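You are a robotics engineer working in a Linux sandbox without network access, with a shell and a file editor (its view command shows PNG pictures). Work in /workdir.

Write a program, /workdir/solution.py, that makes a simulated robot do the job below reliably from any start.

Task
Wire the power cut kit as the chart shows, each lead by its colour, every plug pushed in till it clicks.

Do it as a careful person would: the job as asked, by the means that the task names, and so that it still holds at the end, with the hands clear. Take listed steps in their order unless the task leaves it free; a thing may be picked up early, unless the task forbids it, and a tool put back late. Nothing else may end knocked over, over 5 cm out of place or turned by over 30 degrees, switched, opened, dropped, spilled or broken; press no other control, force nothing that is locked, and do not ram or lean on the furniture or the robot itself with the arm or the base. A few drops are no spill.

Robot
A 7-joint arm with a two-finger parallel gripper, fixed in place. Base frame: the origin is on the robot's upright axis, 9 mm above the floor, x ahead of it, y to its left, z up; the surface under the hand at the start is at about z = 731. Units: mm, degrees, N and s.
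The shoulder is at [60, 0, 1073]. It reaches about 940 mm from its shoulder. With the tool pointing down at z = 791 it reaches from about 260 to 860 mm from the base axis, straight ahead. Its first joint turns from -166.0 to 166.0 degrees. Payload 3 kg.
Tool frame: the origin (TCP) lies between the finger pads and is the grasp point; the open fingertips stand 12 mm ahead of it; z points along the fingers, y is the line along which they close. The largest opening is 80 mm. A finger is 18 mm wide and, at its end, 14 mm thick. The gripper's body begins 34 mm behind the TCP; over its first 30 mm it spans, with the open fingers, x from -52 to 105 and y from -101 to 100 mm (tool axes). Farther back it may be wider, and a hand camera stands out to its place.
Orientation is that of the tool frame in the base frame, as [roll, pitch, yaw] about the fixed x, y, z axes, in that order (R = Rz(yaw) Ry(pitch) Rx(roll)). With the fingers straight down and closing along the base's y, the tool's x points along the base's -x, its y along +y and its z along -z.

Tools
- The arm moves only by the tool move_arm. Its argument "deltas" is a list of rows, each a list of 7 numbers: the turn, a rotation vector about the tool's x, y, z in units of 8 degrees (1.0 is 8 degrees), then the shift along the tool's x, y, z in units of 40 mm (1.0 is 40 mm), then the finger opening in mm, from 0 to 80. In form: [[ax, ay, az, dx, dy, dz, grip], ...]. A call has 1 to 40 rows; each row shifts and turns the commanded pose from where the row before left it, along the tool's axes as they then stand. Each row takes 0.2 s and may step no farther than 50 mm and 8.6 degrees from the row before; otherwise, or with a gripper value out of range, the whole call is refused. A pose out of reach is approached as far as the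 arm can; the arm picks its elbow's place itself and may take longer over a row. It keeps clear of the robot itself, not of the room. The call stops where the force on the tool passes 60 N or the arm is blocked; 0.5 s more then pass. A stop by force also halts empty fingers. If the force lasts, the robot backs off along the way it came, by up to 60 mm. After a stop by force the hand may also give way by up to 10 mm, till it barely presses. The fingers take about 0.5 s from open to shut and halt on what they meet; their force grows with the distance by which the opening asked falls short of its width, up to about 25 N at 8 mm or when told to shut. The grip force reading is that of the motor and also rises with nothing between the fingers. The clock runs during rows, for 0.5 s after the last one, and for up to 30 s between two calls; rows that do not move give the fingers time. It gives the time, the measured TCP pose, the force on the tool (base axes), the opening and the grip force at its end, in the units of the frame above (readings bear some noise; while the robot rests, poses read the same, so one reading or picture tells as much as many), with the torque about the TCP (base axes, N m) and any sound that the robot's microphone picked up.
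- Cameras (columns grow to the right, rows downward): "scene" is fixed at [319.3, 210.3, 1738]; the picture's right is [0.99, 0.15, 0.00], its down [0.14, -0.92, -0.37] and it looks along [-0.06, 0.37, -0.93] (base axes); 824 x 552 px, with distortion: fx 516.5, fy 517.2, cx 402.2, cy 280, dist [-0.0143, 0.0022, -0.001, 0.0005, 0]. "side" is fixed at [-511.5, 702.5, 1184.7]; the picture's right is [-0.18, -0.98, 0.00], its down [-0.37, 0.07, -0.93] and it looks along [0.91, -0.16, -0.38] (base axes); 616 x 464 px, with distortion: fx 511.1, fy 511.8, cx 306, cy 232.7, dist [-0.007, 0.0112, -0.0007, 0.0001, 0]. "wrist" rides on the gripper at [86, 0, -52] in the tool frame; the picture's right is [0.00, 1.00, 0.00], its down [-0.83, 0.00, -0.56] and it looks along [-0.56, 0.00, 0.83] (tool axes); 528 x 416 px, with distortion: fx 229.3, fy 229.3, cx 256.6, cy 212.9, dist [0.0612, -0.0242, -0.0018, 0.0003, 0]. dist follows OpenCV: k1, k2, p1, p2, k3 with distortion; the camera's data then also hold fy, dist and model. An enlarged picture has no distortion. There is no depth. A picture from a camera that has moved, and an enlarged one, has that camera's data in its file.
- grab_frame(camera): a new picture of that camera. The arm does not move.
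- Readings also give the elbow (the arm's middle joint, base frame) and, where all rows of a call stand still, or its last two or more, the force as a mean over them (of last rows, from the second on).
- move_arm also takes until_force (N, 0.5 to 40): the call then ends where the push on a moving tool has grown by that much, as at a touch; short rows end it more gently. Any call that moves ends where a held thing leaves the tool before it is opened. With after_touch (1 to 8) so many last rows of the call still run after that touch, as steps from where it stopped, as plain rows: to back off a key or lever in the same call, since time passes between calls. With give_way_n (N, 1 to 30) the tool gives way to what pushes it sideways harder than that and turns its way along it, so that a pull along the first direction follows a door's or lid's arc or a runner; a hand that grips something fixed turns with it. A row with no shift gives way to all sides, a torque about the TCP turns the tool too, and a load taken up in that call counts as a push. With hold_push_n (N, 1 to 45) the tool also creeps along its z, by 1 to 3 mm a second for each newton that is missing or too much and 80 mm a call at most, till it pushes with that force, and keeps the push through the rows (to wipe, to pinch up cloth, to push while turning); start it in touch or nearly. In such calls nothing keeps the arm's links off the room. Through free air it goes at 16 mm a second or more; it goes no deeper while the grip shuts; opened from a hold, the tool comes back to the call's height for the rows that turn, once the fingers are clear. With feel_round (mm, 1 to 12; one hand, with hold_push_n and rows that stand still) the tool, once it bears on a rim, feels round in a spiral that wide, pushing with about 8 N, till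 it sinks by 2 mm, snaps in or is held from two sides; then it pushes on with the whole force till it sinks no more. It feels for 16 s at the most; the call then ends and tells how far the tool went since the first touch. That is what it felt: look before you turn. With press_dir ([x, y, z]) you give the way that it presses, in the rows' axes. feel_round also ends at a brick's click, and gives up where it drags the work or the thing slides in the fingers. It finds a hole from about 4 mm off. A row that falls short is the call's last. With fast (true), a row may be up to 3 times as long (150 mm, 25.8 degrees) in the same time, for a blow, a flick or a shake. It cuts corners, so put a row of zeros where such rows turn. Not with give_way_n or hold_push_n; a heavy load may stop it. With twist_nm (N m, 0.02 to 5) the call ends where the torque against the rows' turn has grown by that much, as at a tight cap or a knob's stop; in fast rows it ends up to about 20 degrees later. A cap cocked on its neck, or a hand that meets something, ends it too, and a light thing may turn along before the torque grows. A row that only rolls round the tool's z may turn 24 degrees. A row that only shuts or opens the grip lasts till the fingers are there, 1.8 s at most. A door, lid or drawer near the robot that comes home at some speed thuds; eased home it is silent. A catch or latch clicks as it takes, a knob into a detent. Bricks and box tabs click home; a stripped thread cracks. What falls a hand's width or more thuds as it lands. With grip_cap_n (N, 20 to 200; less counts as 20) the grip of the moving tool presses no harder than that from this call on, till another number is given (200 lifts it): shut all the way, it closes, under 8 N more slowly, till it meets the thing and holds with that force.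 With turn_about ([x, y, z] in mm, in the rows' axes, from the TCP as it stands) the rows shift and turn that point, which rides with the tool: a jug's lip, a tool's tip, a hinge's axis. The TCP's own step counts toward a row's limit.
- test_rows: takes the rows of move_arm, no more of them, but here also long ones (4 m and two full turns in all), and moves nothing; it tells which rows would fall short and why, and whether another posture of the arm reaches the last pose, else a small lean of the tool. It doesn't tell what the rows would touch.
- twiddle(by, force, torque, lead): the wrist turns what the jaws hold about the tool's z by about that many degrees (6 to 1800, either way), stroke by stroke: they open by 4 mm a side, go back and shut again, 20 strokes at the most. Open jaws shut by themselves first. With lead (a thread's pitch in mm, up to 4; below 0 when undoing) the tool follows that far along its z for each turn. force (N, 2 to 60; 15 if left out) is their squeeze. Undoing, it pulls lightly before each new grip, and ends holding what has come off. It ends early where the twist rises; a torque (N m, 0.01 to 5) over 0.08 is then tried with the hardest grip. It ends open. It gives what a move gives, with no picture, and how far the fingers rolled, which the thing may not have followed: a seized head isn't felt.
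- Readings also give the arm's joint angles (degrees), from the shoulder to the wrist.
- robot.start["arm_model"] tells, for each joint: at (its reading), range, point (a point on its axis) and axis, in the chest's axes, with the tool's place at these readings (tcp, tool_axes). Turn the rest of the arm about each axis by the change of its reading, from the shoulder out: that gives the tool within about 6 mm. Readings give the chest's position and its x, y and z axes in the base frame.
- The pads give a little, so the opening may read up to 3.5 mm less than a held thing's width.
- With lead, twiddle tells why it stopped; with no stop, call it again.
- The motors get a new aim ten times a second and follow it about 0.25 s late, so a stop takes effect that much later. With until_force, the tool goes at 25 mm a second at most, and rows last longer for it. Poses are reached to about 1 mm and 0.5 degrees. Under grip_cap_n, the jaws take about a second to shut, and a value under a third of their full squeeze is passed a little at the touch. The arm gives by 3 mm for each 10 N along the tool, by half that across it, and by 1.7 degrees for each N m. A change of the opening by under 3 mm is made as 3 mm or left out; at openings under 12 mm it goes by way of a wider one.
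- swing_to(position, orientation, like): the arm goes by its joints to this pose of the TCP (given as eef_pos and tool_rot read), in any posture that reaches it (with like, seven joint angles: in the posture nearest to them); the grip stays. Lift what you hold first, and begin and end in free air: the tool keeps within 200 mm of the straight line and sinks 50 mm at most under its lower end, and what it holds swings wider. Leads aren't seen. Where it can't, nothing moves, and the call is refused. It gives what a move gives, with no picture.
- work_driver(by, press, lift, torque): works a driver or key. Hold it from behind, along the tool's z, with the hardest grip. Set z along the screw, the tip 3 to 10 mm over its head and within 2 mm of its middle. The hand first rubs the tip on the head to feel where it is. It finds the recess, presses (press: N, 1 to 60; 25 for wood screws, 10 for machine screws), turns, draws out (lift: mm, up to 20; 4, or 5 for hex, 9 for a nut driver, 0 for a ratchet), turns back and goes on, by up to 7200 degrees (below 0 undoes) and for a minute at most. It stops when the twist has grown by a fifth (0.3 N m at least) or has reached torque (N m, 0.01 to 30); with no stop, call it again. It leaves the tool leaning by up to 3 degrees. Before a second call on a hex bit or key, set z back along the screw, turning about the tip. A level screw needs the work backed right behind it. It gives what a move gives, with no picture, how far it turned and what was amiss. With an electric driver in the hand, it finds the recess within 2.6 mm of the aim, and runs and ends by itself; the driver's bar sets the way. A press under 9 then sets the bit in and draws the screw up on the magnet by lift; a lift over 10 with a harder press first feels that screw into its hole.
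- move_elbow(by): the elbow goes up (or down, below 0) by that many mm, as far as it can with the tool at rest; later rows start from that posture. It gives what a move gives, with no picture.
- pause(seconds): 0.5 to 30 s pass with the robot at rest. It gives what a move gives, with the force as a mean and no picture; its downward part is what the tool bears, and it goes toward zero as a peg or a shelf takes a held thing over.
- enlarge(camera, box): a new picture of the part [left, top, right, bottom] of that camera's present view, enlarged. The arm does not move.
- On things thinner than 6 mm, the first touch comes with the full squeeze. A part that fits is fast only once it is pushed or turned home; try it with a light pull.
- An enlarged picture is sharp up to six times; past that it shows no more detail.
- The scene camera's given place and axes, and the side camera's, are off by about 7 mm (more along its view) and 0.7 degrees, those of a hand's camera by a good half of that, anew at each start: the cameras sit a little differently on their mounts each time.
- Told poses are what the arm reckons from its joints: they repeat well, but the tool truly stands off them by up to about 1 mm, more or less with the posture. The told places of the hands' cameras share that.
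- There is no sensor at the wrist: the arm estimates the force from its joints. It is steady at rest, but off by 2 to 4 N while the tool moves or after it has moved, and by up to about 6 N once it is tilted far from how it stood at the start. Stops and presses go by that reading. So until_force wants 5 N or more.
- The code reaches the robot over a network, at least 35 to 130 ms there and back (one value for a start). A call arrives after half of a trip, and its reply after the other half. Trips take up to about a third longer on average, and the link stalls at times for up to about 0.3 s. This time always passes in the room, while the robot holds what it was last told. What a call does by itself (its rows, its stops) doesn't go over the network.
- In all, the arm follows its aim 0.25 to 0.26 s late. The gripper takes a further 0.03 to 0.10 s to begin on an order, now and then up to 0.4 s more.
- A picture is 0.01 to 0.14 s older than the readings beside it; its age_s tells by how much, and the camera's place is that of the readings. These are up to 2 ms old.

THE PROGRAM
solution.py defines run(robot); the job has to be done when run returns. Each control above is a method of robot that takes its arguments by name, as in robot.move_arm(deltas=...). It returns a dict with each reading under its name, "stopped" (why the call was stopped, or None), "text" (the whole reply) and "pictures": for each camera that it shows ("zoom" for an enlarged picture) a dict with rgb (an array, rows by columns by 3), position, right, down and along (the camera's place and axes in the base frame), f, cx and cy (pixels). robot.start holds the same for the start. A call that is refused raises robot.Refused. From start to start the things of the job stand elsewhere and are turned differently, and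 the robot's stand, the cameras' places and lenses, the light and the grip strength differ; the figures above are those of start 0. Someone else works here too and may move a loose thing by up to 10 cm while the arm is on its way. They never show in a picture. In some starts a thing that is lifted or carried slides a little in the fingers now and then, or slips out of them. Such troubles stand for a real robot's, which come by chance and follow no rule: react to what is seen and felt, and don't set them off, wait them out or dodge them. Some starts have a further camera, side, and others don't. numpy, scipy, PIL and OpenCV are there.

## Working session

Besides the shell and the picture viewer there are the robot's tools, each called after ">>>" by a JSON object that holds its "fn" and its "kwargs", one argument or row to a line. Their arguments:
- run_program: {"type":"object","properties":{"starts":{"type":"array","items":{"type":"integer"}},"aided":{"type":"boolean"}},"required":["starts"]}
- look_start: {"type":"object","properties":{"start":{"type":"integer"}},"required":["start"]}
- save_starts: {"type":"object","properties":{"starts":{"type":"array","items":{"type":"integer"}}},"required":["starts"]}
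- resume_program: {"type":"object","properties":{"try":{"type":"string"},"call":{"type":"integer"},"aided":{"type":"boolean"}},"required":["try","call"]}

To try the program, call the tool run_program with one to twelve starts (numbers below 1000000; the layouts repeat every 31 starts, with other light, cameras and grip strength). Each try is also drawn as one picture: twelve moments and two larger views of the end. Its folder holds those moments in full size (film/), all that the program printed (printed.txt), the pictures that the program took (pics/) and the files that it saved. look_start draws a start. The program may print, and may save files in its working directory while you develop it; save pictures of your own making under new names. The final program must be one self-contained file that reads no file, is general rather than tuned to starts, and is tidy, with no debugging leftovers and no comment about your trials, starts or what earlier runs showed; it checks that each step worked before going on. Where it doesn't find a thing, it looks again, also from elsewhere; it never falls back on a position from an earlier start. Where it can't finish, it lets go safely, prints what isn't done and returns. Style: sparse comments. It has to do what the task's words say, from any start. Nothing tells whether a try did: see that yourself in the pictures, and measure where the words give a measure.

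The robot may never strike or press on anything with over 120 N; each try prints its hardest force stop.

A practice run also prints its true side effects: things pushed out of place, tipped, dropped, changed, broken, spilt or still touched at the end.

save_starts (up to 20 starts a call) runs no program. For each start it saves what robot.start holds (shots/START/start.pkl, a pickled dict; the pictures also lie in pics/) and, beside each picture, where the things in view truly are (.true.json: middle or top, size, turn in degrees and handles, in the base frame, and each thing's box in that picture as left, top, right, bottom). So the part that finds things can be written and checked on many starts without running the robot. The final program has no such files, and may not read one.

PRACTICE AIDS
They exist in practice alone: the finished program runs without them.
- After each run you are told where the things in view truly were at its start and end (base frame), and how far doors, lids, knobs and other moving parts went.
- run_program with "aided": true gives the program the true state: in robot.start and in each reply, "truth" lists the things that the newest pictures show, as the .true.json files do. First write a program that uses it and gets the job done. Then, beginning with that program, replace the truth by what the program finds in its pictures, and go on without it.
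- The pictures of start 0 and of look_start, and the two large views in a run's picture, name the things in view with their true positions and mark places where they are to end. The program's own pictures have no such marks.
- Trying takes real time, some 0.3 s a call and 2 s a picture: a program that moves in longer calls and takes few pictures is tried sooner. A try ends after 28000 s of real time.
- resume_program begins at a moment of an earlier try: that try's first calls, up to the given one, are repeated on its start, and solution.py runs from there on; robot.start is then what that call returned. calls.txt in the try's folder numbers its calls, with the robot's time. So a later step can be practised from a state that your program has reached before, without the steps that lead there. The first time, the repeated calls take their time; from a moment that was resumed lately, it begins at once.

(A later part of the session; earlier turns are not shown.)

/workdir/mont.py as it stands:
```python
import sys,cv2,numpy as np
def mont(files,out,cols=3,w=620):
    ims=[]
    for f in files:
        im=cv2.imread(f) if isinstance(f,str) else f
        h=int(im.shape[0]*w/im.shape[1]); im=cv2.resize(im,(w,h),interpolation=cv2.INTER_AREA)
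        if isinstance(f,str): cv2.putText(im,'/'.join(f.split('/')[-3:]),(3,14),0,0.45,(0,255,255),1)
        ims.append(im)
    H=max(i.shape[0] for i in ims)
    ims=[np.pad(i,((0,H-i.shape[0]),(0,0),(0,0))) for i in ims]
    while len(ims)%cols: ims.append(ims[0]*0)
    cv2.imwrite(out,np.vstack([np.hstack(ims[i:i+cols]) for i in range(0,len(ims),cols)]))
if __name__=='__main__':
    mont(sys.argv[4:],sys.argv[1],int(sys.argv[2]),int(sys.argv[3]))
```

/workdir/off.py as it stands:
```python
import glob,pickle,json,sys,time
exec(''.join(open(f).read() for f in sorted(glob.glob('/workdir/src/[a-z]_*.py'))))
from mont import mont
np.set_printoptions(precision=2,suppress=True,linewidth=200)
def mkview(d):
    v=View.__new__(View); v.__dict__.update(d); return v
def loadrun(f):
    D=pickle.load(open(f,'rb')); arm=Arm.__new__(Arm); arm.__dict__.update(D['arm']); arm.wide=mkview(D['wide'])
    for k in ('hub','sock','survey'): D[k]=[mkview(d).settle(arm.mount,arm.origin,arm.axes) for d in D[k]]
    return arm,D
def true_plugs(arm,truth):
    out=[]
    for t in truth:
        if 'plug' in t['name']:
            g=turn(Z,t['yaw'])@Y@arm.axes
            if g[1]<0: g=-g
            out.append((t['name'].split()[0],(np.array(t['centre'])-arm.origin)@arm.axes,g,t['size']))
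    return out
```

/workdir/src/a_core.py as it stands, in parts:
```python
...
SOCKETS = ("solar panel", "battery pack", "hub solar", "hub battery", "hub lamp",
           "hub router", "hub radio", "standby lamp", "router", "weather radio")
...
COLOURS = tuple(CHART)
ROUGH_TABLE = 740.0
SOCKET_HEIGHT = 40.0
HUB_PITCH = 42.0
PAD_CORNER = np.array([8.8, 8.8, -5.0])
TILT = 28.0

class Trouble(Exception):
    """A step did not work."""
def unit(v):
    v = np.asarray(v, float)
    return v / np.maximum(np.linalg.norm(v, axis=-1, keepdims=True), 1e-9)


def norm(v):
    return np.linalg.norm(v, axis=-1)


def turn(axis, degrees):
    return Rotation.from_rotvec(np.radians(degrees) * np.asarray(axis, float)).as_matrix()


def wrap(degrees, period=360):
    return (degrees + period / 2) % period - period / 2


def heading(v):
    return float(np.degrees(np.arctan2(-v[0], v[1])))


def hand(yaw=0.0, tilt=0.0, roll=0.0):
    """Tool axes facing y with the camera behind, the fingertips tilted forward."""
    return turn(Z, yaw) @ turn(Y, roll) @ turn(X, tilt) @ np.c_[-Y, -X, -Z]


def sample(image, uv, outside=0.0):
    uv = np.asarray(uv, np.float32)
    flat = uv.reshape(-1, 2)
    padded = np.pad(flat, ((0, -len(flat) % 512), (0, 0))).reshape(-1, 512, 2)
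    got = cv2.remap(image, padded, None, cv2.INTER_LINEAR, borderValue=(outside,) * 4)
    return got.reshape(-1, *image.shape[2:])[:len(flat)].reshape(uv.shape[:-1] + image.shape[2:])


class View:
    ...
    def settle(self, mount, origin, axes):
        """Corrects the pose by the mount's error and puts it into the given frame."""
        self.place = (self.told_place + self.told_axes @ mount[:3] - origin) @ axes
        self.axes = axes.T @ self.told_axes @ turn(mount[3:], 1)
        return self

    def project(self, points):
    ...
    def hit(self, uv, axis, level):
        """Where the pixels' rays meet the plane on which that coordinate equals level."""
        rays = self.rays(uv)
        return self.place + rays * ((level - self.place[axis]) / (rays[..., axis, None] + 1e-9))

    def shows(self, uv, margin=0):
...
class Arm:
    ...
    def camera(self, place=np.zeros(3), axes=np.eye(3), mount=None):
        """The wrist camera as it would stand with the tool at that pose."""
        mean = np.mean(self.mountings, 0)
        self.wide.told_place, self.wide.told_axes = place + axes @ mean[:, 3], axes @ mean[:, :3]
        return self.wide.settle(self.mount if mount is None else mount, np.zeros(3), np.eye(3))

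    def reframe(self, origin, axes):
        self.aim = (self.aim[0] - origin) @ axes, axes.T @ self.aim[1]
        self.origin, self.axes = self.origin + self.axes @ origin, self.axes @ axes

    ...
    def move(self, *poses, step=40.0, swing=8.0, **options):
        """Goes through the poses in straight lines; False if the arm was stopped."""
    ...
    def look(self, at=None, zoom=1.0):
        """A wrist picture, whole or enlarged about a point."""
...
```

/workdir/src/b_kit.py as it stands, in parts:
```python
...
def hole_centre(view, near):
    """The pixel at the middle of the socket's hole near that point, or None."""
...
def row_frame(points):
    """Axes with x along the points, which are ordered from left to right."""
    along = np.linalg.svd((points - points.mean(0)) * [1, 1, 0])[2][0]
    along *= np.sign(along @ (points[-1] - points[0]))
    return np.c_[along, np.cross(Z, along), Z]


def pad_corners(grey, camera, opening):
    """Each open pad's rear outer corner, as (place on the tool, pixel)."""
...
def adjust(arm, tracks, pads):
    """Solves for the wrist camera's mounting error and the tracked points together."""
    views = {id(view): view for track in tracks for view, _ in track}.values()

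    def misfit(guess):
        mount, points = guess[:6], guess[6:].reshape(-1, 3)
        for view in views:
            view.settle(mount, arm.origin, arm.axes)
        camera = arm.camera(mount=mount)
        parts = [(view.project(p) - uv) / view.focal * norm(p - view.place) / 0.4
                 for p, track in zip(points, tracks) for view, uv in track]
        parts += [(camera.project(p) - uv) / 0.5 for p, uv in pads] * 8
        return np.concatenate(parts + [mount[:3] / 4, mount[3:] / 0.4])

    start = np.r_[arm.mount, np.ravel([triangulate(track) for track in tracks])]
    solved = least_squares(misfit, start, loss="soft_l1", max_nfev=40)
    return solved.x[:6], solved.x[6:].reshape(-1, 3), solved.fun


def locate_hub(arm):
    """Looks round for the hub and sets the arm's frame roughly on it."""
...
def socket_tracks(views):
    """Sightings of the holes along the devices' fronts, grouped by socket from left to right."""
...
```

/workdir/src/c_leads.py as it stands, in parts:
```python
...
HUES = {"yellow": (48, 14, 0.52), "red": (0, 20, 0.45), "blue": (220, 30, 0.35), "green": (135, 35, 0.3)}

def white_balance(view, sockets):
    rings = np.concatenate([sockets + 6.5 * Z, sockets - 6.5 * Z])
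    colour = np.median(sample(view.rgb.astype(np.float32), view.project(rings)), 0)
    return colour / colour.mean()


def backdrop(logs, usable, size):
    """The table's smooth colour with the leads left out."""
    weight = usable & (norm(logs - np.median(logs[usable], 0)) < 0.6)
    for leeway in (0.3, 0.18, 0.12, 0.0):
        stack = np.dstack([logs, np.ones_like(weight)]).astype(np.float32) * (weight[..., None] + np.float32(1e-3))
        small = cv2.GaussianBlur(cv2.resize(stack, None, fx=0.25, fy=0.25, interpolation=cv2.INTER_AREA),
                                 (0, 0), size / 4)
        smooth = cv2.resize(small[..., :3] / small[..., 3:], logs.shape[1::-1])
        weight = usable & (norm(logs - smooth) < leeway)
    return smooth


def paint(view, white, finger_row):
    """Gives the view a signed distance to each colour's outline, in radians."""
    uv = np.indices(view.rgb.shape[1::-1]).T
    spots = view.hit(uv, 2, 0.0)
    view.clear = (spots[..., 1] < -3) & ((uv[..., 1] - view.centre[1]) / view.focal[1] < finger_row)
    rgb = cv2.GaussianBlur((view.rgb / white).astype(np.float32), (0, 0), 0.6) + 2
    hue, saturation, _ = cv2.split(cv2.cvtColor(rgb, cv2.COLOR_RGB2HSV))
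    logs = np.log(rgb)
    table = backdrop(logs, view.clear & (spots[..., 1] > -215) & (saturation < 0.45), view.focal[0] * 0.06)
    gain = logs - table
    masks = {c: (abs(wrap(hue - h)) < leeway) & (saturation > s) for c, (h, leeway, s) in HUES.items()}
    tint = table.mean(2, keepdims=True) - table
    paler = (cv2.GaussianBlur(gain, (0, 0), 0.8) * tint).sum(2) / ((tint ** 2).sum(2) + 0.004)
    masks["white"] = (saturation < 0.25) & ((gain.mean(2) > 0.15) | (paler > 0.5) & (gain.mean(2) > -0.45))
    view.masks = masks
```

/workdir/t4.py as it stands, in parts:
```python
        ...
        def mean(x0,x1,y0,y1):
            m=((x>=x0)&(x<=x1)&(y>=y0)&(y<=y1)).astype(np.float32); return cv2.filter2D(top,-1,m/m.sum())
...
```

```bash
cd /workdir && python3 - <<'EOF'
s=open('src/c_leads.py').read()
s=s[:s.index('def paint')]+'''def paint(view, white, finger_row):
    """Gives the view, for each colour, the pixels' depth within its outline and their weight."""
    uv = np.indices(view.rgb.shape[1::-1]).T
    spots = view.hit(uv, 2, 0.0)
    clear = (spots[..., 1] < -3) & ((uv[..., 1] - view.centre[1]) / view.focal[1] < finger_row)
    rgb = cv2.GaussianBlur((view.rgb / white).astype(np.float32), (0, 0), 0.6) + 2
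    hue, saturation, _ = cv2.split(cv2.cvtColor(rgb, cv2.COLOR_RGB2HSV))
    masks = {c: (abs(wrap(hue - h)) < leeway) & (saturation > s) for c, (h, leeway, s) in HUES.items()}
    logs = np.log(rgb)
    table = backdrop(logs, clear & (spots[..., 1] > TABLE_EDGE) & (saturation < 0.45), view.focal[0] * 0.06)
    gain, tint = logs - table, table.mean(2, keepdims=True) - table
    greyer = (cv2.GaussianBlur(gain, (0, 0), 0.8) * tint).sum(2) / ((tint ** 2).sum(2) + 0.004) > 0.5
    fringe = ndimage.binary_dilation(masks["blue"] | masks["green"], iterations=3)
    masks["white"] = (saturation < 0.25) & (gain.mean(2) > np.where(greyer & ~fringe, -0.45, 0.15))
    covered = np.any(list(masks.values()), 0)
    view.layers = {}
    for colour, mask in masks.items():
        inner, outer = (cv2.distanceTransform(m.astype(np.uint8), cv2.DIST_L2, 5)
                        for m in (mask | ~clear, ~(mask & clear)))
        depth = np.where(mask, inner - 0.5, 0.5 - np.minimum(outer, 999)) / view.focal[0]
        view.layers[colour] = np.dstack([depth, clear * np.where(covered & ~mask, 0.2, 1)]).astype(np.float32)
    return view


def within(view, colour, points):
    """How many mm the points lie within that colour's outline in the view, and how sure that is."""
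    got = sample(view.layers[colour], view.project(points))
    return got[..., 0] * ((points - view.place) @ view.axes[:, 2]), got[..., 1]


def field(views, colour, points, floor=-4.0):
    """The points' mean depth within that colour's outlines."""
    total, weights = 0.0, 0.0
    for view in views:
        depth, weight = within(view, colour, points)
        total, weights = total + weight * np.clip(depth, floor, 7.5), weights + weight
    return np.where(weights > 1.5, total / (weights + 1e-6), floor)


def lattice(*steps):
    return np.stack(np.meshgrid(*steps, indexing="ij"), -1).reshape(-1, len(steps))


def carve(views, colour):
    """Points within the lead of that colour, with their depths."""
    points = lattice(np.arange(-600, 600, 8.0), np.arange(-340, -4, 8.0), np.arange(3, 64, 8.0))
    points = points[field(views, colour, points, -14) > -4]
    points = (points[:, None] + lattice(*[(-3, -1, 1, 3)] * 3)).reshape(-1, 3)
    depths = field(views, colour, points)
    return points[depths > 0.6], depths[depths > 0.6]


def spine(points, depths):
    """The middle line of a carved lead, as points about 3 mm apart."""
    tree = cKDTree(points)
    line = points[np.unique(points // 4, axis=0, return_index=True)[1]]
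    for _ in range(3):
        near = cKDTree(line / [1, 1, 2]).sparse_distance_matrix(cKDTree(points / [1, 1, 2]), 4.5, output_type="coo_matrix")
        near.data = np.exp(2.5 * depths[near.col])
        line = near @ points / (near @ np.ones((len(points), 1)) + 1e-9)
    return line[np.unique(line // 3, axis=0, return_index=True)[1]]


@dataclass
class Plug:
    """A plug's body: its axes are its width, the way it points and its height."""
    colour: str
    place: np.ndarray
    yaw: float
    pitch: float = 0.0
    roll: float = 0.0
    width: float = 13.0
    height: float = 11.6
    misfit: float = 0.0

    @property
    def axes(self):
        return turn(Z, self.yaw) @ turn(X, self.pitch) @ turn(Y, self.roll)

    def points(self, corners):
        return self.place + corners * [self.width, PLUG_LENGTH, self.height] / 2 @ self.axes.T


EDGES = np.concatenate([np.roll(lattice((-0.7, 0.7), (-1, 1), (-1, 1)), k, 1) for k in range(3)]
                       + [lattice((-1, 1), (0,), (-1, 1))])


def fit_plug(views, plug):
    """Fits the body's box to its outlines."""
    def posed(v):
        return Plug(plug.colour, v[:3], *v[3:8])

    def misfit(v):
        points = posed(v).points(EDGES)
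        parts = [(within(view, plug.colour, points[rim])[0] - v[8] * 230 / view.focal[0]) * weight
                 for view, rim, weight in rims]
        prior = (v[[2, 4, 5, 6, 7, 8]] - [v[7] / 2, 0, 0, *usual, 0]) / [1.5, 5, 8, spread, 0.4, 1]
        return np.concatenate(parts + [prior])

    usual, spread = ((14.5, 11.8), 3.0) if plug.colour == "green" else ((12.6, 11.5), 0.4)
    guess = np.r_[plug.place, plug.yaw, plug.pitch, plug.roll, *usual, 0]
    for _ in range(2):
        plug, rims = posed(guess), []
        for view in views:
            facing = (abs(EDGES) == 1) & (EDGES * ((view.place - plug.points(EDGES)) @ plug.axes) > 0)
            rim = facing.sum(1) == 1
            weight = within(view, plug.colour, plug.points(EDGES[rim] * 1.2))[1]
            weight *= within(view, plug.colour, plug.points(EDGES[rim]))[1]
            if weight.sum() > 3:
                rims.append((view, rim, weight / np.hypot(0.3, 0.4 * norm(plug.place - view.place) / view.focal[0])))
        if len(rims) < 2:
            return replace(plug, misfit=np.inf)
        solved = least_squares(misfit, guess, jac=lambda v: slopes(misfit, v, [0.3] * 3 + [2] * 3 + [0.3] * 3),
                               loss="cauchy", max_nfev=12)
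        guess = solved.x
    return replace(posed(guess), misfit=abs(solved.fun[:-6]).sum() / sum(r[2].sum() for r in rims))


def slopes(function, at, steps):
    return np.transpose([(function(at + s) - function(at - s)) / (2 * s.sum()) for s in np.diag(steps)])


def find_plugs(views, colour, points, depths, count):
    """Fits plugs to the thickest places of a carved lead."""
    plugs, depths = [], depths.copy()
    while len(plugs) < count and len(depths) and depths.max() > 3.8:
        thick = (norm(points - points[depths.argmax()]) < 13) & (depths > 0.8 * depths.max())
        place = points[thick].mean(0)
        yaws = np.arange(-180, 180, 6)
        ways = np.array([turn(Z, yaw) @ Y for yaw in yaws])
        along = field(views, colour, place + ways[:, None] * np.array([-28, -23, -18, -14, -9, 9, 21, 26])[:, None])
        yaw = yaws[(along[:, :6].sum(1) + 2 * along[:, 5] - 0.3 * along[:, 6:].sum(1)).argmax()]
        plugs.append(fit_plug(views, Plug(colour, place, yaw)))
        offset = (points - place) @ turn(Z, yaw)
        depths[norm(offset / [13, 24, 30]) < 1] = 0
    return plugs
'''
open('src/c_leads.py','w').write(s)
s=open('src/a_core.py').read()
s=s.replace('TILT = 28.0','TABLE_EDGE = -215.0\nPLUG_LENGTH = 24.0\nTILT = 28.0')
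open('src/a_core.py','w').write(s)
EOF
cat >> off.py <<'EOF'
PAL=dict(yellow=(0,255,255),red=(0,0,255),white=(255,255,255),blue=(255,120,0),green=(0,200,0))
def drawmap(cords,plugs,label='',truth=(),k=1.0):
    im=np.zeros((int(370*k),int(1000*k),3),np.uint8)
    P=lambda p:(int((p[0]+500)*k),int((70-p[1])*k))
    cv2.line(im,P((-500,0)),P((500,0)),(90,90,90))
    for c,L in cords.items():
        for p in L: cv2.circle(im,P(p),1,PAL[c],-1); cv2.circle(im,P((p[0],p[2]+4)),0,PAL[c],-1)
    for p in plugs:
        q=p.points(np.array([[-1,-1,0],[-1,1,0],[0,1.8,0],[1,1,0],[1,-1,0]]))
        cv2.polylines(im,[np.array([P(a) for a in q])],True,PAL[p.colour])
    cv2.putText(im,label,(3,20),0,.6,(255,0,255),2)
    return im
EOF
cat > t9.py <<'EOF'
from off import *
ims=[];E={c:[] for c in COLOURS}
for s in sys.argv[1:]:
    arm,D=loadrun(f'v/cal_{s}.pkl'); t=time.time()
    wb=white_balance(D['sock'][5],D['sockets'][3:7])
    vs=[paint(v,wb,0.25) for v in D['survey']]
    T=true_plugs(arm,D['truth']); cords={}; plugs=[]
    for c in COLOURS:
        p,d=carve(vs,c); cords[c]=spine(p,d); plugs+=find_plugs(vs,c,p,d,2)
    out=[]
    for c,p,g,sz in T:
        q=min([q for q in plugs if q.colour==c],key=lambda q:norm(q.place-p))
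        e=np.r_[(q.place-p)@q.axes,wrap(q.yaw-heading(g)),q.pitch,q.roll,q.width-sz[0],q.height-sz[1],q.misfit]
        if norm(e[:3])>3.5 or abs(e[3])>10 or abs(e[6])>1.5: print('  ',s,c,p,e)
        else: E[c].append(e); out.append(e)
    print(s,'%.1f'%(time.time()-t),np.mean(out,0))
    ims.append(drawmap(cords,plugs,s))
for c in E: print(c,np.mean(E[c],0),np.std(E[c],0))
mont(ims,'v/a.jpg',2,900)
EOF
python3 t9.py 0 1 3 4 6 9 13 14 17 19 22 29
```

```text
   0 yellow [-173.08 -150.5     6.  ] [ 0.37  0.64 -0.89 -0.08 -0.37 -3.98 -1.9  -1.98  0.55]
   0 yellow [-102.26  -70.28    6.  ] [ 0.76  0.32 -0.73 -0.22 -0.99  0.8  -2.71 -2.48  0.52]
   0 red [-397.64  -68.11    6.  ] [-0.23  0.4  -0.38  0.16 -0.69 -1.13 -2.92 -2.56  0.56]
   0 red [-305.24  -28.71    6.  ] [ 0.03  0.01 -0.24 -0.23 -0.18 -0.47 -2.17 -0.62  0.4 ]
   0 white [ 20.66 -67.12   6.  ] [ 0.25 -0.05 -0.13  1.59 -2.61 -1.47 -3.26 -3.65  0.57]
   0 white [116.05 -50.79   6.  ] [ 0.23 -0.97  0.13 -0.42 -0.65 -2.91 -2.07 -0.59  0.44]
   0 blue [ -48.04 -117.41    6.  ] [ 0.96 -0.17 -0.48  0.61  0.5  -0.39 -1.85 -3.53  0.51]
   0 blue [ 87.96 -36.78   6.  ] [-0.21 -0.13 -0.39  0.36 -2.89 -0.89 -2.15 -0.58  0.37]
   0 green [ 182.71 -100.6     6.  ] [-0.26  0.58 -1.06  0.22 -1.71 -3.51 -2.12 -2.01  0.43]
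   0 green [ 324.29 -148.47    5.  ] [-0.31  1.95 -0.51 -1.86  0.41 -1.52 -1.67 -1.85  0.4 ]
0 1.7 nan
   1 yellow [-195.08 -105.92    5.  ] [ 2.18 -0.31 -0.61 -0.   -1.28 -0.75 -2.55 -1.81  0.49]
   1 green [467.18  -3.57   6.  ] [-119.37  -55.01    4.6     1.51   -0.28   -2.8     0.55   -1.44    0.48]
1 1.6 [ 1.02  0.15 -0.01  0.12 -1.18 -1.68 -0.44 -1.43  0.55]
   3 blue [ -82.23 -123.69    6.  ] [ 0.48  0.18 -0.43  0.67  0.65 -2.4  -2.43 -1.29  0.56]
   3 green [ 291.33 -115.06    7.  ] [ 0.82  2.01 -0.72  0.61  0.43  3.53 -4.38 -3.46  0.58]
3 1.5 [ 0.18  0.92 -0.13 -0.03 -0.74  2.18 -0.02 -0.89  0.65]
   4 yellow [-300.42 -146.97    5.  ] [ 1.47  2.12  0.39 -0.67 -1.24  1.77 -2.2   0.13  0.63]
   4 white [-26.61 -86.49   5.  ] [  1.22   0.83   2.76  -1.95   0.1  -13.15  -4.35  -1.77   0.78]
   4 white [  86.2  -137.38    5.  ] [ 1.08  1.25  2.34  0.08 -0.06 -5.91 -2.79 -2.94  0.53]
4 1.6 [ 1.22  1.18  0.74 -0.39 -0.94 -1.15  0.01 -0.43  0.52]
   6 white [ 103.82 -191.01    6.  ] [ 0.82  0.09  0.44  0.15  0.86 -5.44 -3.85 -4.05  0.57]
   6 white [ 228.44 -127.26    6.  ] [ 0.99 -0.19  0.9   0.26  0.07 -5.18 -3.75 -4.4   0.49]
   6 blue [-94.92 -60.91   6.  ] [ 0.49  0.18  0.47 -0.2  -1.21  4.18 -3.   -2.04  0.51]
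   6 blue [105.13 -46.62   6.  ] [ 0.69  0.98 -0.27  1.26 -1.21  0.77 -1.91 -2.87  0.43]
   6 green [401.81 -80.27   6.  ] [  1.34   1.5   -0.48  -1.15  -0.61 -22.74  -2.84  -5.64   0.27]
6 1.5 [ 0.21  0.61 -0.54  0.17 -0.73  1.62 -0.7  -0.98  0.57]
   9 yellow [-109.58  -89.65    6.  ] [ 0.48  0.83 -0.02  1.16 -2.51 -6.74 -1.93 -1.86  0.6 ]
   9 red [-404.2  -98.     6. ] [ 0.97  0.24 -0.5   0.15 -0.65 -3.73 -2.52 -0.61  0.64]
   9 red [-312.38 -102.59    6.  ] [ 1.05  0.91 -0.49  0.29 -0.57 -3.68 -2.31 -0.92  0.59]
   9 white [  4.24 -82.92   6.  ] [ 0.63  0.02  0.91 -0.28  0.17 -5.47 -1.96 -3.72  0.55]
   9 blue [ -23.94 -112.97    6.  ] [ 0.39  0.76  0.4  -0.11 -1.31 -2.87 -2.91 -2.08  0.54]
   9 blue [ 88.93 -99.09   6.  ] [ 0.95  0.61  0.59 -0.66 -0.94  0.11 -2.91 -2.87  0.46]
   9 green [244.76 -67.48   6.  ] [-0.16  1.03  0.93 -0.67 -0.79 -0.47 -3.06 -2.84  0.37]
   9 green [353.41 -63.96   6.  ] [ 0.04  1.95  1.53  0.45 -2.05 -1.62 -2.12 -0.27  0.51]
9 1.7 [ 1.05  0.24 -0.2  -0.22 -1.85 -8.34 -0.66 -0.59  0.59]
   13 blue [-21.11 -55.2    5.  ] [ 0.05 -0.7   0.77  0.32 -1.8  -7.41 -1.5  -0.89  0.49]
13 1.6 [ 0.04 -0.13  0.21 -0.41 -0.1   4.42 -0.25 -1.86  0.55]
   14 yellow [ -98.08 -191.76    6.  ] [ 1.99 -0.23  0.11  1.41  4.06  0.89 -3.3  -5.33  0.39]
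   14 yellow [  35.31 -120.14    7.  ] [ 1.36  1.15 -0.26 -0.27 -2.71  1.7  -3.14 -0.77  0.58]
   14 red [-263.24  -36.02    6.  ] [-0.21  1.49 -0.2   0.65 -0.87 -4.44 -2.05 -1.78  0.44]
   14 red [-190.69 -103.68    6.  ] [ 1.52  1.21  0.49 -0.55 -0.62  2.01 -2.72 -2.06  0.45]
   14 white [ 205.53 -162.53    6.  ] [-0.13  1.33  1.07  0.14  0.87  1.46 -2.36 -0.91  0.51]
   14 blue [-70.72 -85.57   6.  ] [ 1.    0.81  0.68 -0.05 -0.72  6.58 -1.67 -2.38  0.5 ]
   14 blue [ 52.33 -66.7    6.  ] [ 0.69  0.67  0.52  0.39 -2.07 -1.4  -2.8  -2.67  0.54]
   14 green [ 179.58 -119.78    6.  ] [ 0.03  1.48  0.    0.03  0.07  1.01 -1.99 -3.19  0.43]
   14 green [ 305.98 -173.4     6.  ] [-0.13  1.98  0.19  0.07 -2.54 -0.23 -1.64 -1.7   0.43]
14 1.6 [ 1.24 -0.51  0.93  1.43 -2.02 -3.32 -0.47 -0.57  1.4 ]
   17 yellow [-112.35 -176.83    6.  ] [-0.99  1.14 -0.76 -0.1   0.82  3.93 -2.24 -4.08  0.49]
   17 red [-234.71 -147.21    6.  ] [-1.35  1.47 -0.99  0.11  0.34  1.08 -2.08 -2.71  0.59]
   17 white [ 113.19 -143.16    6.  ] [  0.57   0.66   2.83   1.01   4.38  10.64  -6.68 -10.84   0.74]
   17 white [ 262.77 -157.28    7.  ] [ 0.2   1.61  0.32  0.57 -0.39 -6.61 -1.94 -3.97  0.59]
   17 blue [ 54.48 -54.03   6.  ] [-0.54  1.74 -0.99  1.25 -4.1   3.39 -3.01 -0.73  0.63]
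   17 green [ 163.48 -116.5     6.  ] [-0.85  2.5  -1.08  1.26 -1.25 -6.17 -2.75 -2.49  0.59]
   17 green [ 286.85 -129.12    6.  ] [-0.57  3.11 -0.76 -1.11  0.13  7.03 -3.53 -2.46  0.51]
17 1.7 [-0.86  1.89 -0.08  0.23 -0.56 -0.47 -0.57 -1.22  0.72]
   19 yellow [ 56.84 -87.06   7.  ] [ 0.28  1.04 -0.84 -1.3  -1.31 -5.16 -2.26 -2.36  0.51]
   19 red [-421.93  -41.04    6.  ] [197.87  55.92 -15.41 -36.85  -0.88  -4.54   0.36  -0.99   0.59]
   19 white [149.78 -90.47   6.  ] [  0.98   1.33   3.77   0.98   4.03   1.88   0.44 -10.34   0.66]
   19 white [175.68 -56.13   6.  ] [ 0.51 -1.32  1.95 -0.06 -4.13  1.64 -2.92 -2.3   0.7 ]
   19 blue [-43.75 -85.25   6.  ] [-0.05  1.65 -0.3   0.28 -2.39 -2.05 -2.03 -2.13  0.46]
   19 blue [  69.55 -129.01    7.  ] [-0.09  0.99 -0.16 -0.3  -5.03  2.05 -2.   -2.24  0.46]
   19 green [289.7 -87.7   6. ] [ 1.56  0.27 -0.15 -1.54 -1.43  1.02 -1.83  0.56  0.52]
   19 green [366.36 -24.66   7.  ] [ 0.31  2.17  0.9   1.52 -0.14 37.86 -3.7  -1.14  0.31]
19 1.6 [ 0.29  1.53 -0.67  0.01 -1.41 -5.16 -0.07 -0.87  0.67]
   22 red [-443.19   -4.28    6.  ] [171.16 -44.31  24.36  13.32  -2.64   8.31   0.55   0.41   0.46]
   22 white [ 45.68 -63.     6.  ] [ 0.24  0.29  0.77  0.55 -2.92 -7.26 -2.1   0.07  0.74]
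   22 white [ 152.06 -119.61    6.  ] [-0.04  0.93  0.64  1.2  -0.88 -4.67 -1.93 -1.9   0.57]
   22 green [ 283.47 -112.52    7.  ] [ 0.51  2.48 -0.44 -0.9  -0.42 -2.04 -4.8  -3.85  0.38]
22 1.5 [-0.61  0.46  0.56  0.25 -1.64 -1.48  0.16 -0.39  0.59]
   29 yellow [-105.01 -148.5     6.  ] [-0.59  1.32 -0.8  -0.37  1.11  2.1  -1.84 -3.5   0.55]
   29 yellow [  -1.7  -121.53    6.  ] [ 0.49  1.07 -0.87 -0.15 -0.77 -3.83 -2.34 -2.27  0.49]
   29 red [-230.15 -134.39    6.  ] [-1.34  0.61 -0.41 -0.44 -0.99  0.31 -1.54 -2.77  0.44]
   29 white [ 140.97 -152.52    6.  ] [  1.44   1.33  -0.54   0.19  -0.04 -12.33  -4.4   -1.46   0.62]
   29 white [238.13 -65.32   6.  ] [ 0.94 -0.36  1.75  2.64 -4.46  1.72 -3.92 -0.68  0.59]
   29 blue [ -22.03 -104.25    6.  ] [-0.02  1.59  0.05  1.02 -2.75 -4.18 -1.89 -3.99  0.6 ]
   29 blue [ 63.1 -74.6   6. ] [ 0.26  1.09 -0.07 -0.12 -0.75 -2.16 -3.44 -2.42  0.59]
   29 green [ 149.33 -115.15    6.  ] [ 1.01  1.53 -0.96 -0.67  0.14  1.26 -2.78 -2.88  0.42]
   29 green [293.03 -41.95   6.  ] [ 0.36  3.32 -1.12  0.9  -0.01 -0.57  0.51  0.63  0.44]
29 1.6 [-0.26  1.17 -0.25  0.29 -2.06 10.96 -1.22 -3.6   0.33]
yellow [ 0.14  0.7  -0.18 -0.07 -0.57 -1.75 -0.2  -1.34  0.64] [0.82 0.93 0.6  0.59 1.14 3.52 0.54 0.82 0.07]
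red [ 0.12  0.85 -0.16  0.37 -1.07  4.66  0.04 -1.39  0.53] [0.86 0.99 0.56 1.1  1.28 7.42 0.56 1.51 0.11]
white [ 0.79  0.21  0.49 -0.45 -1.06 -0.81 -0.53 -1.32  0.72] [0.38 0.59 0.45 0.88 1.42 5.77 0.55 1.3  0.28]
blue [ 0.07  0.52  0.47 -0.7  -1.3  -2.26 -0.21 -0.53  0.61] [1.05 0.88 0.64 0.81 0.87 3.84 0.8  1.04 0.13]
green [ 0.8   0.52  0.21  0.55 -0.76 -0.18 -0.65 -0.51  0.5 ] [0.75 0.68 0.59 1.62 1.44 2.36 0.72 0.98 0.09]
numpy/_core/fromnumeric.py:3860: RuntimeWarning: Mean of empty slice.
  return _methods._mean(a, axis=axis, dtype=dtype,
numpy/_core/_methods.py:144: RuntimeWarning: invalid value encountered in scalar divide
  ret = ret.dtype.type(ret / rcount)
```

View /workdir/v/a.jpg

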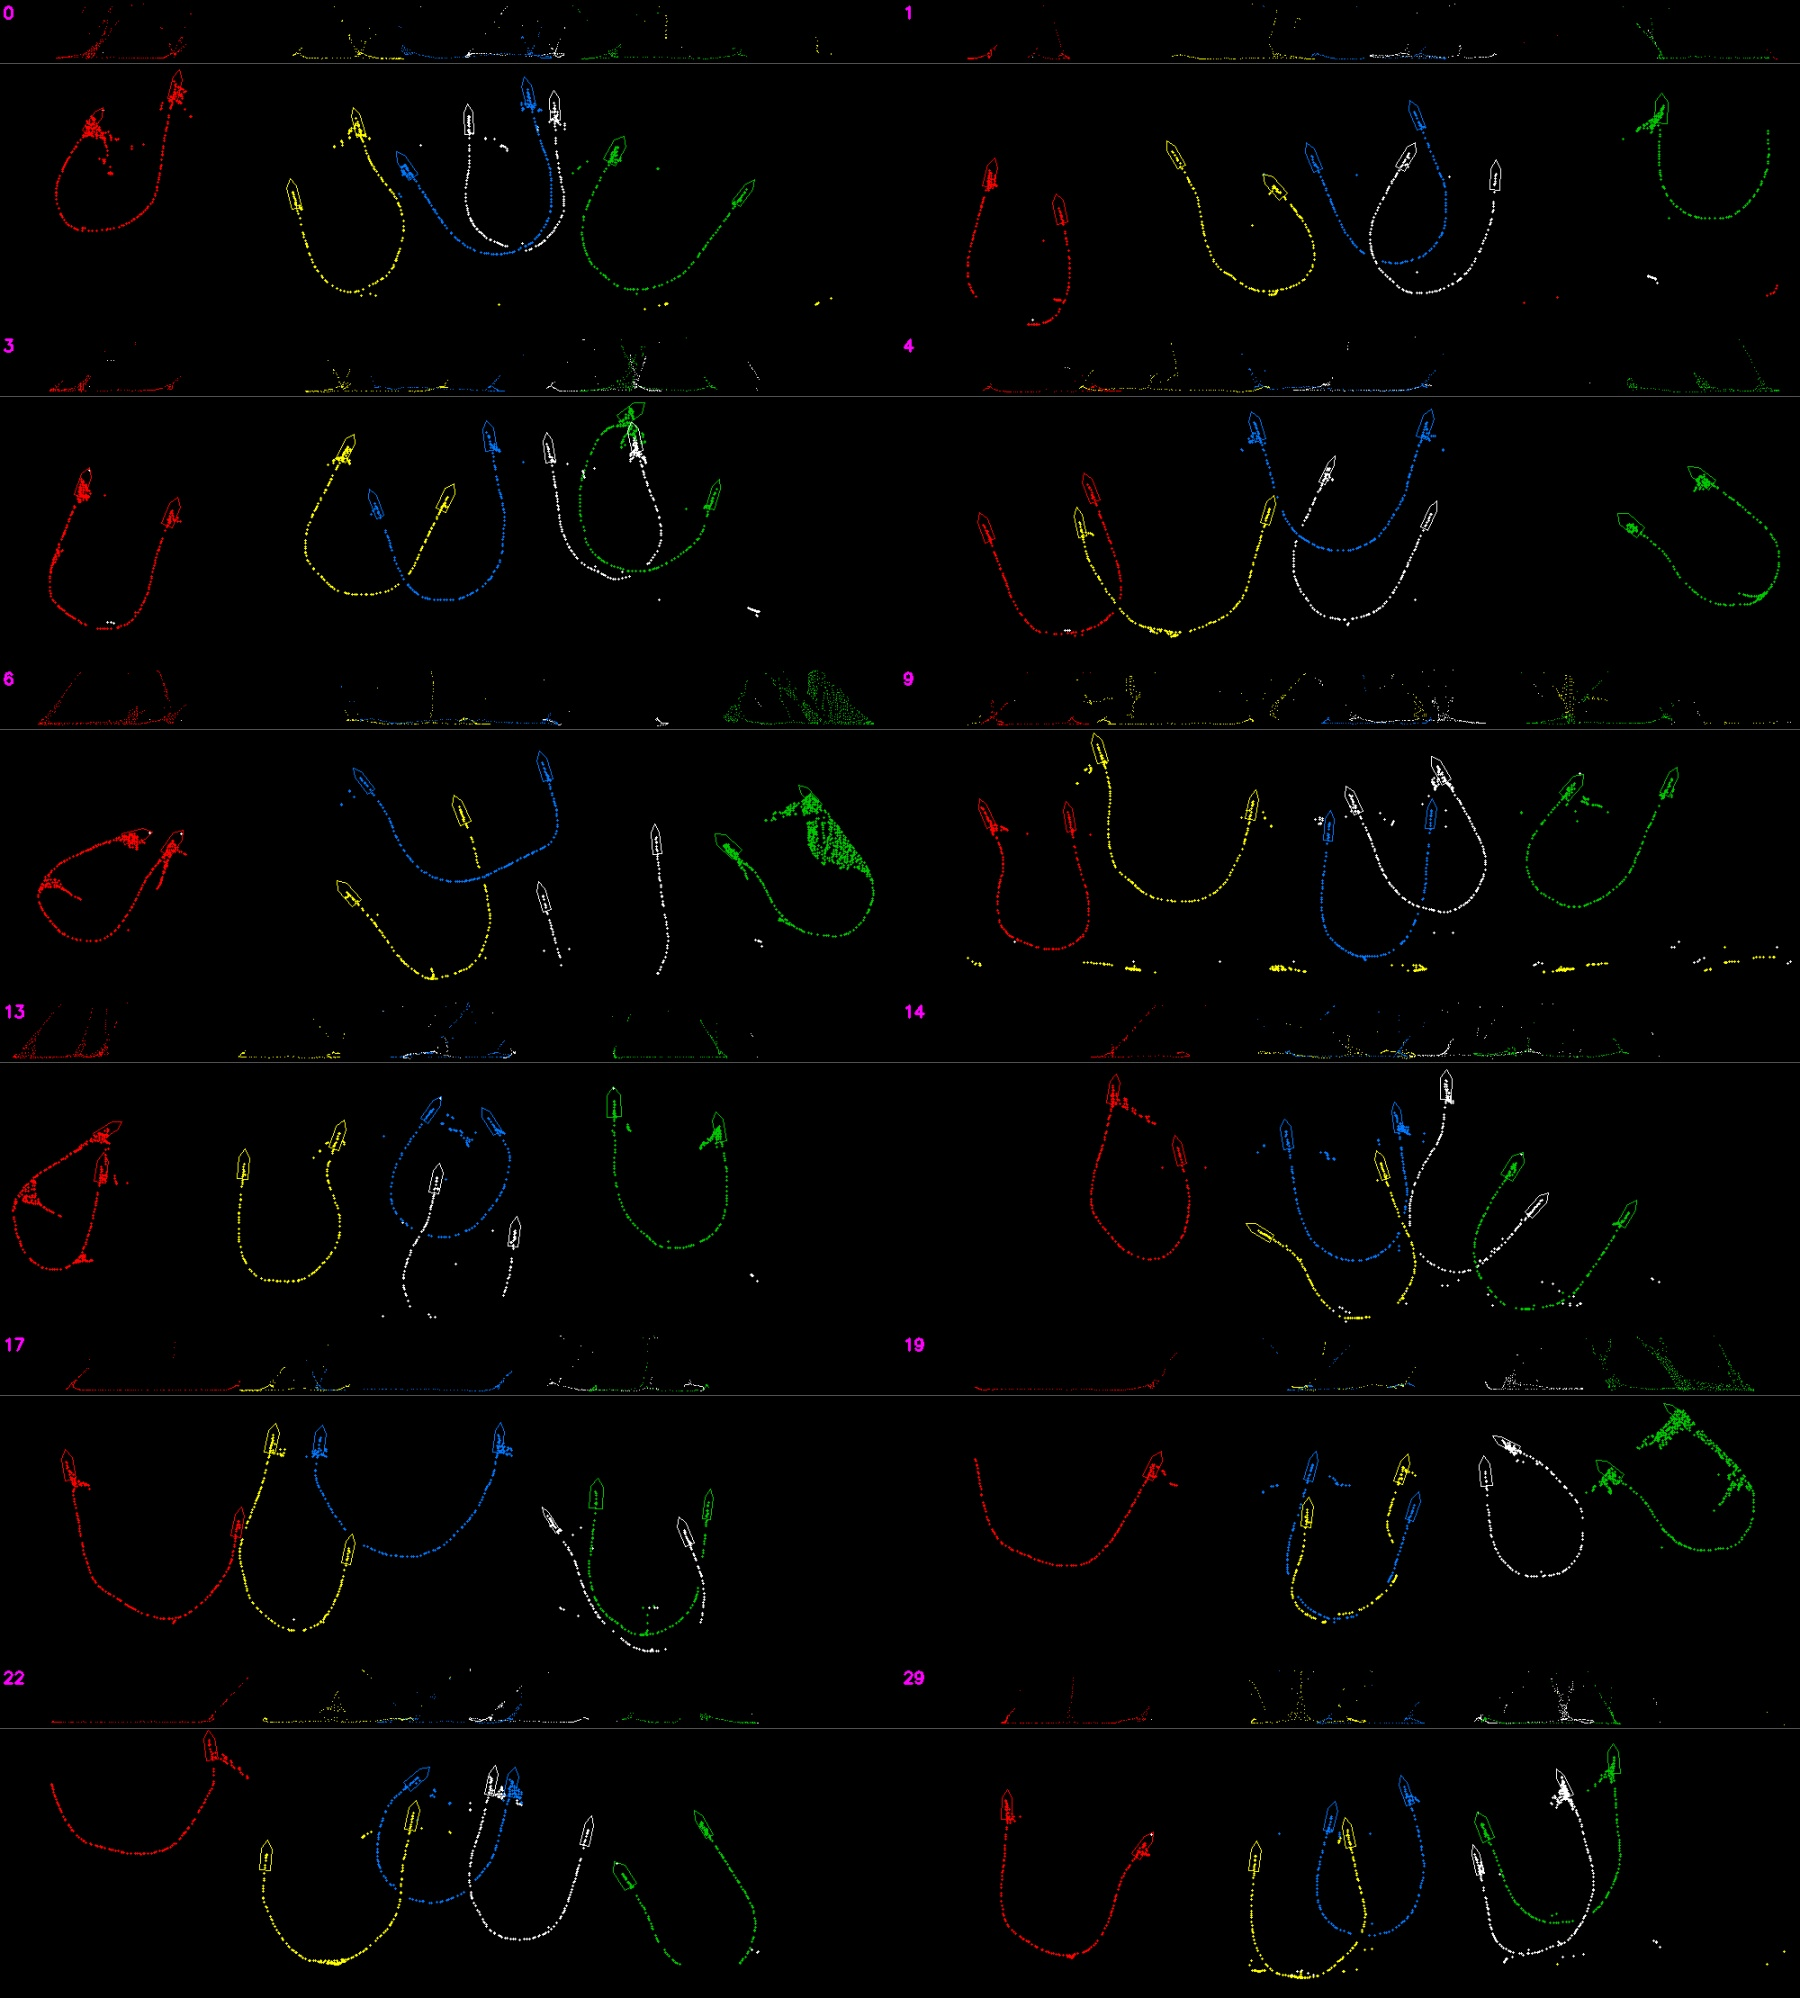

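```bash
cd /workdir && python3 - <<'EOF'
s=open('src/c_leads.py').read()
a=s.index('def paint'); b=s.index('    rgb = cv2.GaussianBlur((view.rgb')
s=s[:a]+'''def paint(view, camera, opening, kit):
    """Gives the view, for each colour, the pixels' depth within its outline and their weight."""
    rays = view.rays(np.indices(view.rgb.shape[1::-1]).T)
    spots, fronts = meet(view.place, rays, 2, 0.0), meet(view.place, rays, 1, 0.0)
    tips = meet(camera.place, rays @ view.axes @ camera.axes.T, 2, 12.0)
    left, right = kit.ends
    clear = ((spots[..., 1] < -3) | (np.maximum(spots, fronts)[..., 0] < left)
             | (np.minimum(spots, fronts)[..., 0] > right))
    clear &= (rays[..., 2] < -0.1) & ((tips[..., 0] > 17) | (abs(tips[..., 1]) < opening / 2 - 5))
'''+s[b:]
s=s.replace('view.rgb / white','view.rgb / kit.white')
a=s.index('def white_balance'); b=s.index('def backdrop')
s=s[:a]+s[b:]
a=s.index('def lattice'); b=s.index('@dataclass')
s=s[:a]+'''def carve(views, colour):
    """Points along the middle of the lead of that colour, and its half thickness there."""
    points = lattice(np.arange(-640, 640, 8.0), np.arange(-340, 60, 8.0), np.arange(3.3, 64, 8.0))
    points = points[field(views, colour, points, -14) > -4]
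    points = (points[:, None] + lattice(*[(-3, -1, 1, 3)] * 3)).reshape(-1, 3)
    depths = field(views, colour, points, -6)
    points, depths = points[depths > 0.6], depths[depths > 0.6]
    merits = (depths - 0.012 * points[:, 2]).astype(np.float32)
    wins = np.zeros(len(points))
    for view in views:
        depth, weight = within(view, colour, points)
        seen = (depth > 0.7) & (weight > 0.9)
        u, v = view.project(points[seen]).round().astype(int).T
        best = np.zeros(view.rgb.shape[:2], np.float32)
        np.maximum.at(best, (v, u), merits[seen])
        wins[seen] += merits[seen] > cv2.dilate(best, np.ones((3, 3)))[v, u] - 0.25
    return points[wins > 1], depths[wins > 1]


'''+s[b:]
s=s.replace('''    height: float = 11.6
''','''    length: float = 25.0
    height: float = 11.6
''').replace('[self.width, PLUG_LENGTH, self.height]','[self.width, self.length, self.height]')
s=s.replace('*v[3:8])','*v[3:9])').replace('v[8] * 230','v[9] * 230')
s=s.replace("prior = (v[[2, 4, 5, 6, 7, 8]] - [v[7] / 2, 0, 0, *usual, 0]) / [1.5, 5, 8, spread, 0.4, 1]","prior = (v[2:] - [v[8] / 2, v[3], 0, 0, *PLUG_SIZE, 0]) / [1.0, 1, 4, 3, *spread, 0.5]")
s=s.replace("        return np.concatenate(parts + [prior])","        return np.r_[2 * np.arctan(np.concatenate(parts) / 2), prior]")
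s=s.replace('''    usual, spread = ((14.5, 11.8), 3.0) if plug.colour == "green" else ((12.6, 11.5), 0.4)
''','''    spread = (1.5, 1.0, 0.4) if plug.colour == "green" else (0.2, 0.5, 0.2)
''').replace('*usual, 0]','*PLUG_SIZE, 0]').replace('[0.3] * 3),\n                               loss="cauchy", max_nfev=12)','[0.3] * 4),\n                               max_nfev=12)').replace('fun[:-6]','fun[:-8]')
open('src/c_leads.py','w').write(s)

s=open('src/a_core.py').read()
s=s.replace('PLUG_LENGTH = 24.0','PLUG_SIZE = (12.6, 25.0, 11.5)')
s=s.replace('''def sample(''','''def lattice(*steps):
    return np.stack(np.meshgrid(*steps, indexing="ij"), -1).reshape(-1, len(steps))


def meet(place, rays, axis, level):
    """Where rays from that place meet the plane on which that coordinate equals level."""
    return place + rays * ((level - place[axis]) / (rays[..., axis, None] + 1e-9))


def sample(''')
s=s.replace('''        """Where the pixels' rays meet the plane on which that coordinate equals level."""
        rays = self.rays(uv)
        return self.place + rays * ((level - self.place[axis]) / (rays[..., axis, None] + 1e-9))
''','''        return meet(self.place, self.rays(uv), axis, level)
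''')
s=s.replace("padded = np.pad(flat, ((0, -len(flat) % 512), (0, 0)))","padded = np.pad(flat, ((0, 512 - len(flat) % 512), (0, 0)))")
s=s.replace('SOCKET_HEIGHT = 40.0','SOCKET_HEIGHT = 39.0')
open('src/a_core.py','w').write(s)

s=open('src/b_kit.py').read()
s=s.replace('''    def lattice(*steps):
        return np.stack(np.meshgrid(*steps), -1).reshape(-1, len(steps))

''','')
s+='''

@dataclass
class Kit:
    sockets: dict
    white: np.ndarray

    @property
    def ends(self):
        return self.sockets[SOCKETS[0]][0] - 125, self.sockets[SOCKETS[-1]][0] + 100


def ring_colour(view, sockets):
    rings = np.concatenate([sockets + 6.5 * Z, sockets - 6.5 * Z])
    colour = np.median(sample(view.rgb.astype(np.float32), view.project(rings)), 0)
    return colour / colour.mean()


def measure_kit(arm):
    """Finds the ten sockets, calibrates the wrist camera on them and sets the arm's frame."""
    views = locate_hub(arm)
    rounds = ([(170, -110, 110), (290, -110, 110), (230, -150, 140), (60, -80, 100),
               (-60, -80, 100), (-180, -110, 110), (-280, -110, 110)],
              [(x, -120, 100) for x in range(-350, 400, 80)],
              [(x, -90, 90) for x in range(340, -350, -55)])
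    for stands in rounds:
        for stand in stands:
            arm.move((stand, hand(0, 20)))
            views.append(arm.look())
        tracks = socket_tracks(views)
        if len(tracks) == len(SOCKETS):
            break
    if len(tracks) < len(SOCKETS):
        raise Trouble("not all sockets were found")
    tracks = [tracks[i] for i in sorted(np.argsort([len(t) for t in tracks])[-len(SOCKETS):])]
    grey = np.mean([view.rgb.mean(2) for view in views], 0, dtype=np.float32)
    pads = pad_corners(grey, arm.camera(), 80)
    for _ in range(2):
        arm.mount, points = adjust(arm, tracks, pads)
        origin, axes = points[2:7].mean(0) - SOCKET_HEIGHT * Z, row_frame(points)
        arm.reframe(origin, axes)
        points = (points - origin) @ axes
        for view in views:
            view.settle(arm.mount, arm.origin, arm.axes)
        for track, point in zip(tracks, points):
            again = [(v, hole_centre(v, point)) for v in views if unit(point - v.place)[1] > 0.55]
            again = [(v, pixel) for v, pixel in again if pixel is not None]
            if len(again) > 1:
                track[:] = again
    nearest = min(views, key=lambda view: norm(view.place - points[5]))
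    return Kit(dict(zip(SOCKETS, points)), ring_colour(nearest, points[3:7]))
'''
s=s.replace("return solved.x[:6], solved.x[6:].reshape(-1, 3), solved.fun","return solved.x[:6], solved.x[6:].reshape(-1, 3)")
open('src/b_kit.py','w').write(s)
s=open('t9.py').read()
s=s.replace("wb=white_balance(D['sock'][5],D['sockets'][3:7])","kit=Kit(dict(zip(SOCKETS,D['sockets'])),ring_colour(D['sock'][5],D['sockets'][3:7]))").replace("paint(v,wb,0.25)","paint(v,arm.camera(),80,kit)").replace("q.height-sz[1],","q.length-sz[2]*25/43.5,q.height-sz[1],").replace('abs(e[6])>1.5','abs(e[6])>2')
open('t9.py','w').write(s)
EOF
python3 t9.py 0 1 3 4 6 9 13 14 17 19 22 29
```

```text
Traceback (most recent call last):
  File "/workdir/t9.py", line 9, in <module>
    p,d=carve(vs,c); cords[c]=spine(p,d); plugs+=find_plugs(vs,c,p,d,2)
                              ^^^^^
NameError: name 'spine' is not defined. Did you mean: 'slice'?
```

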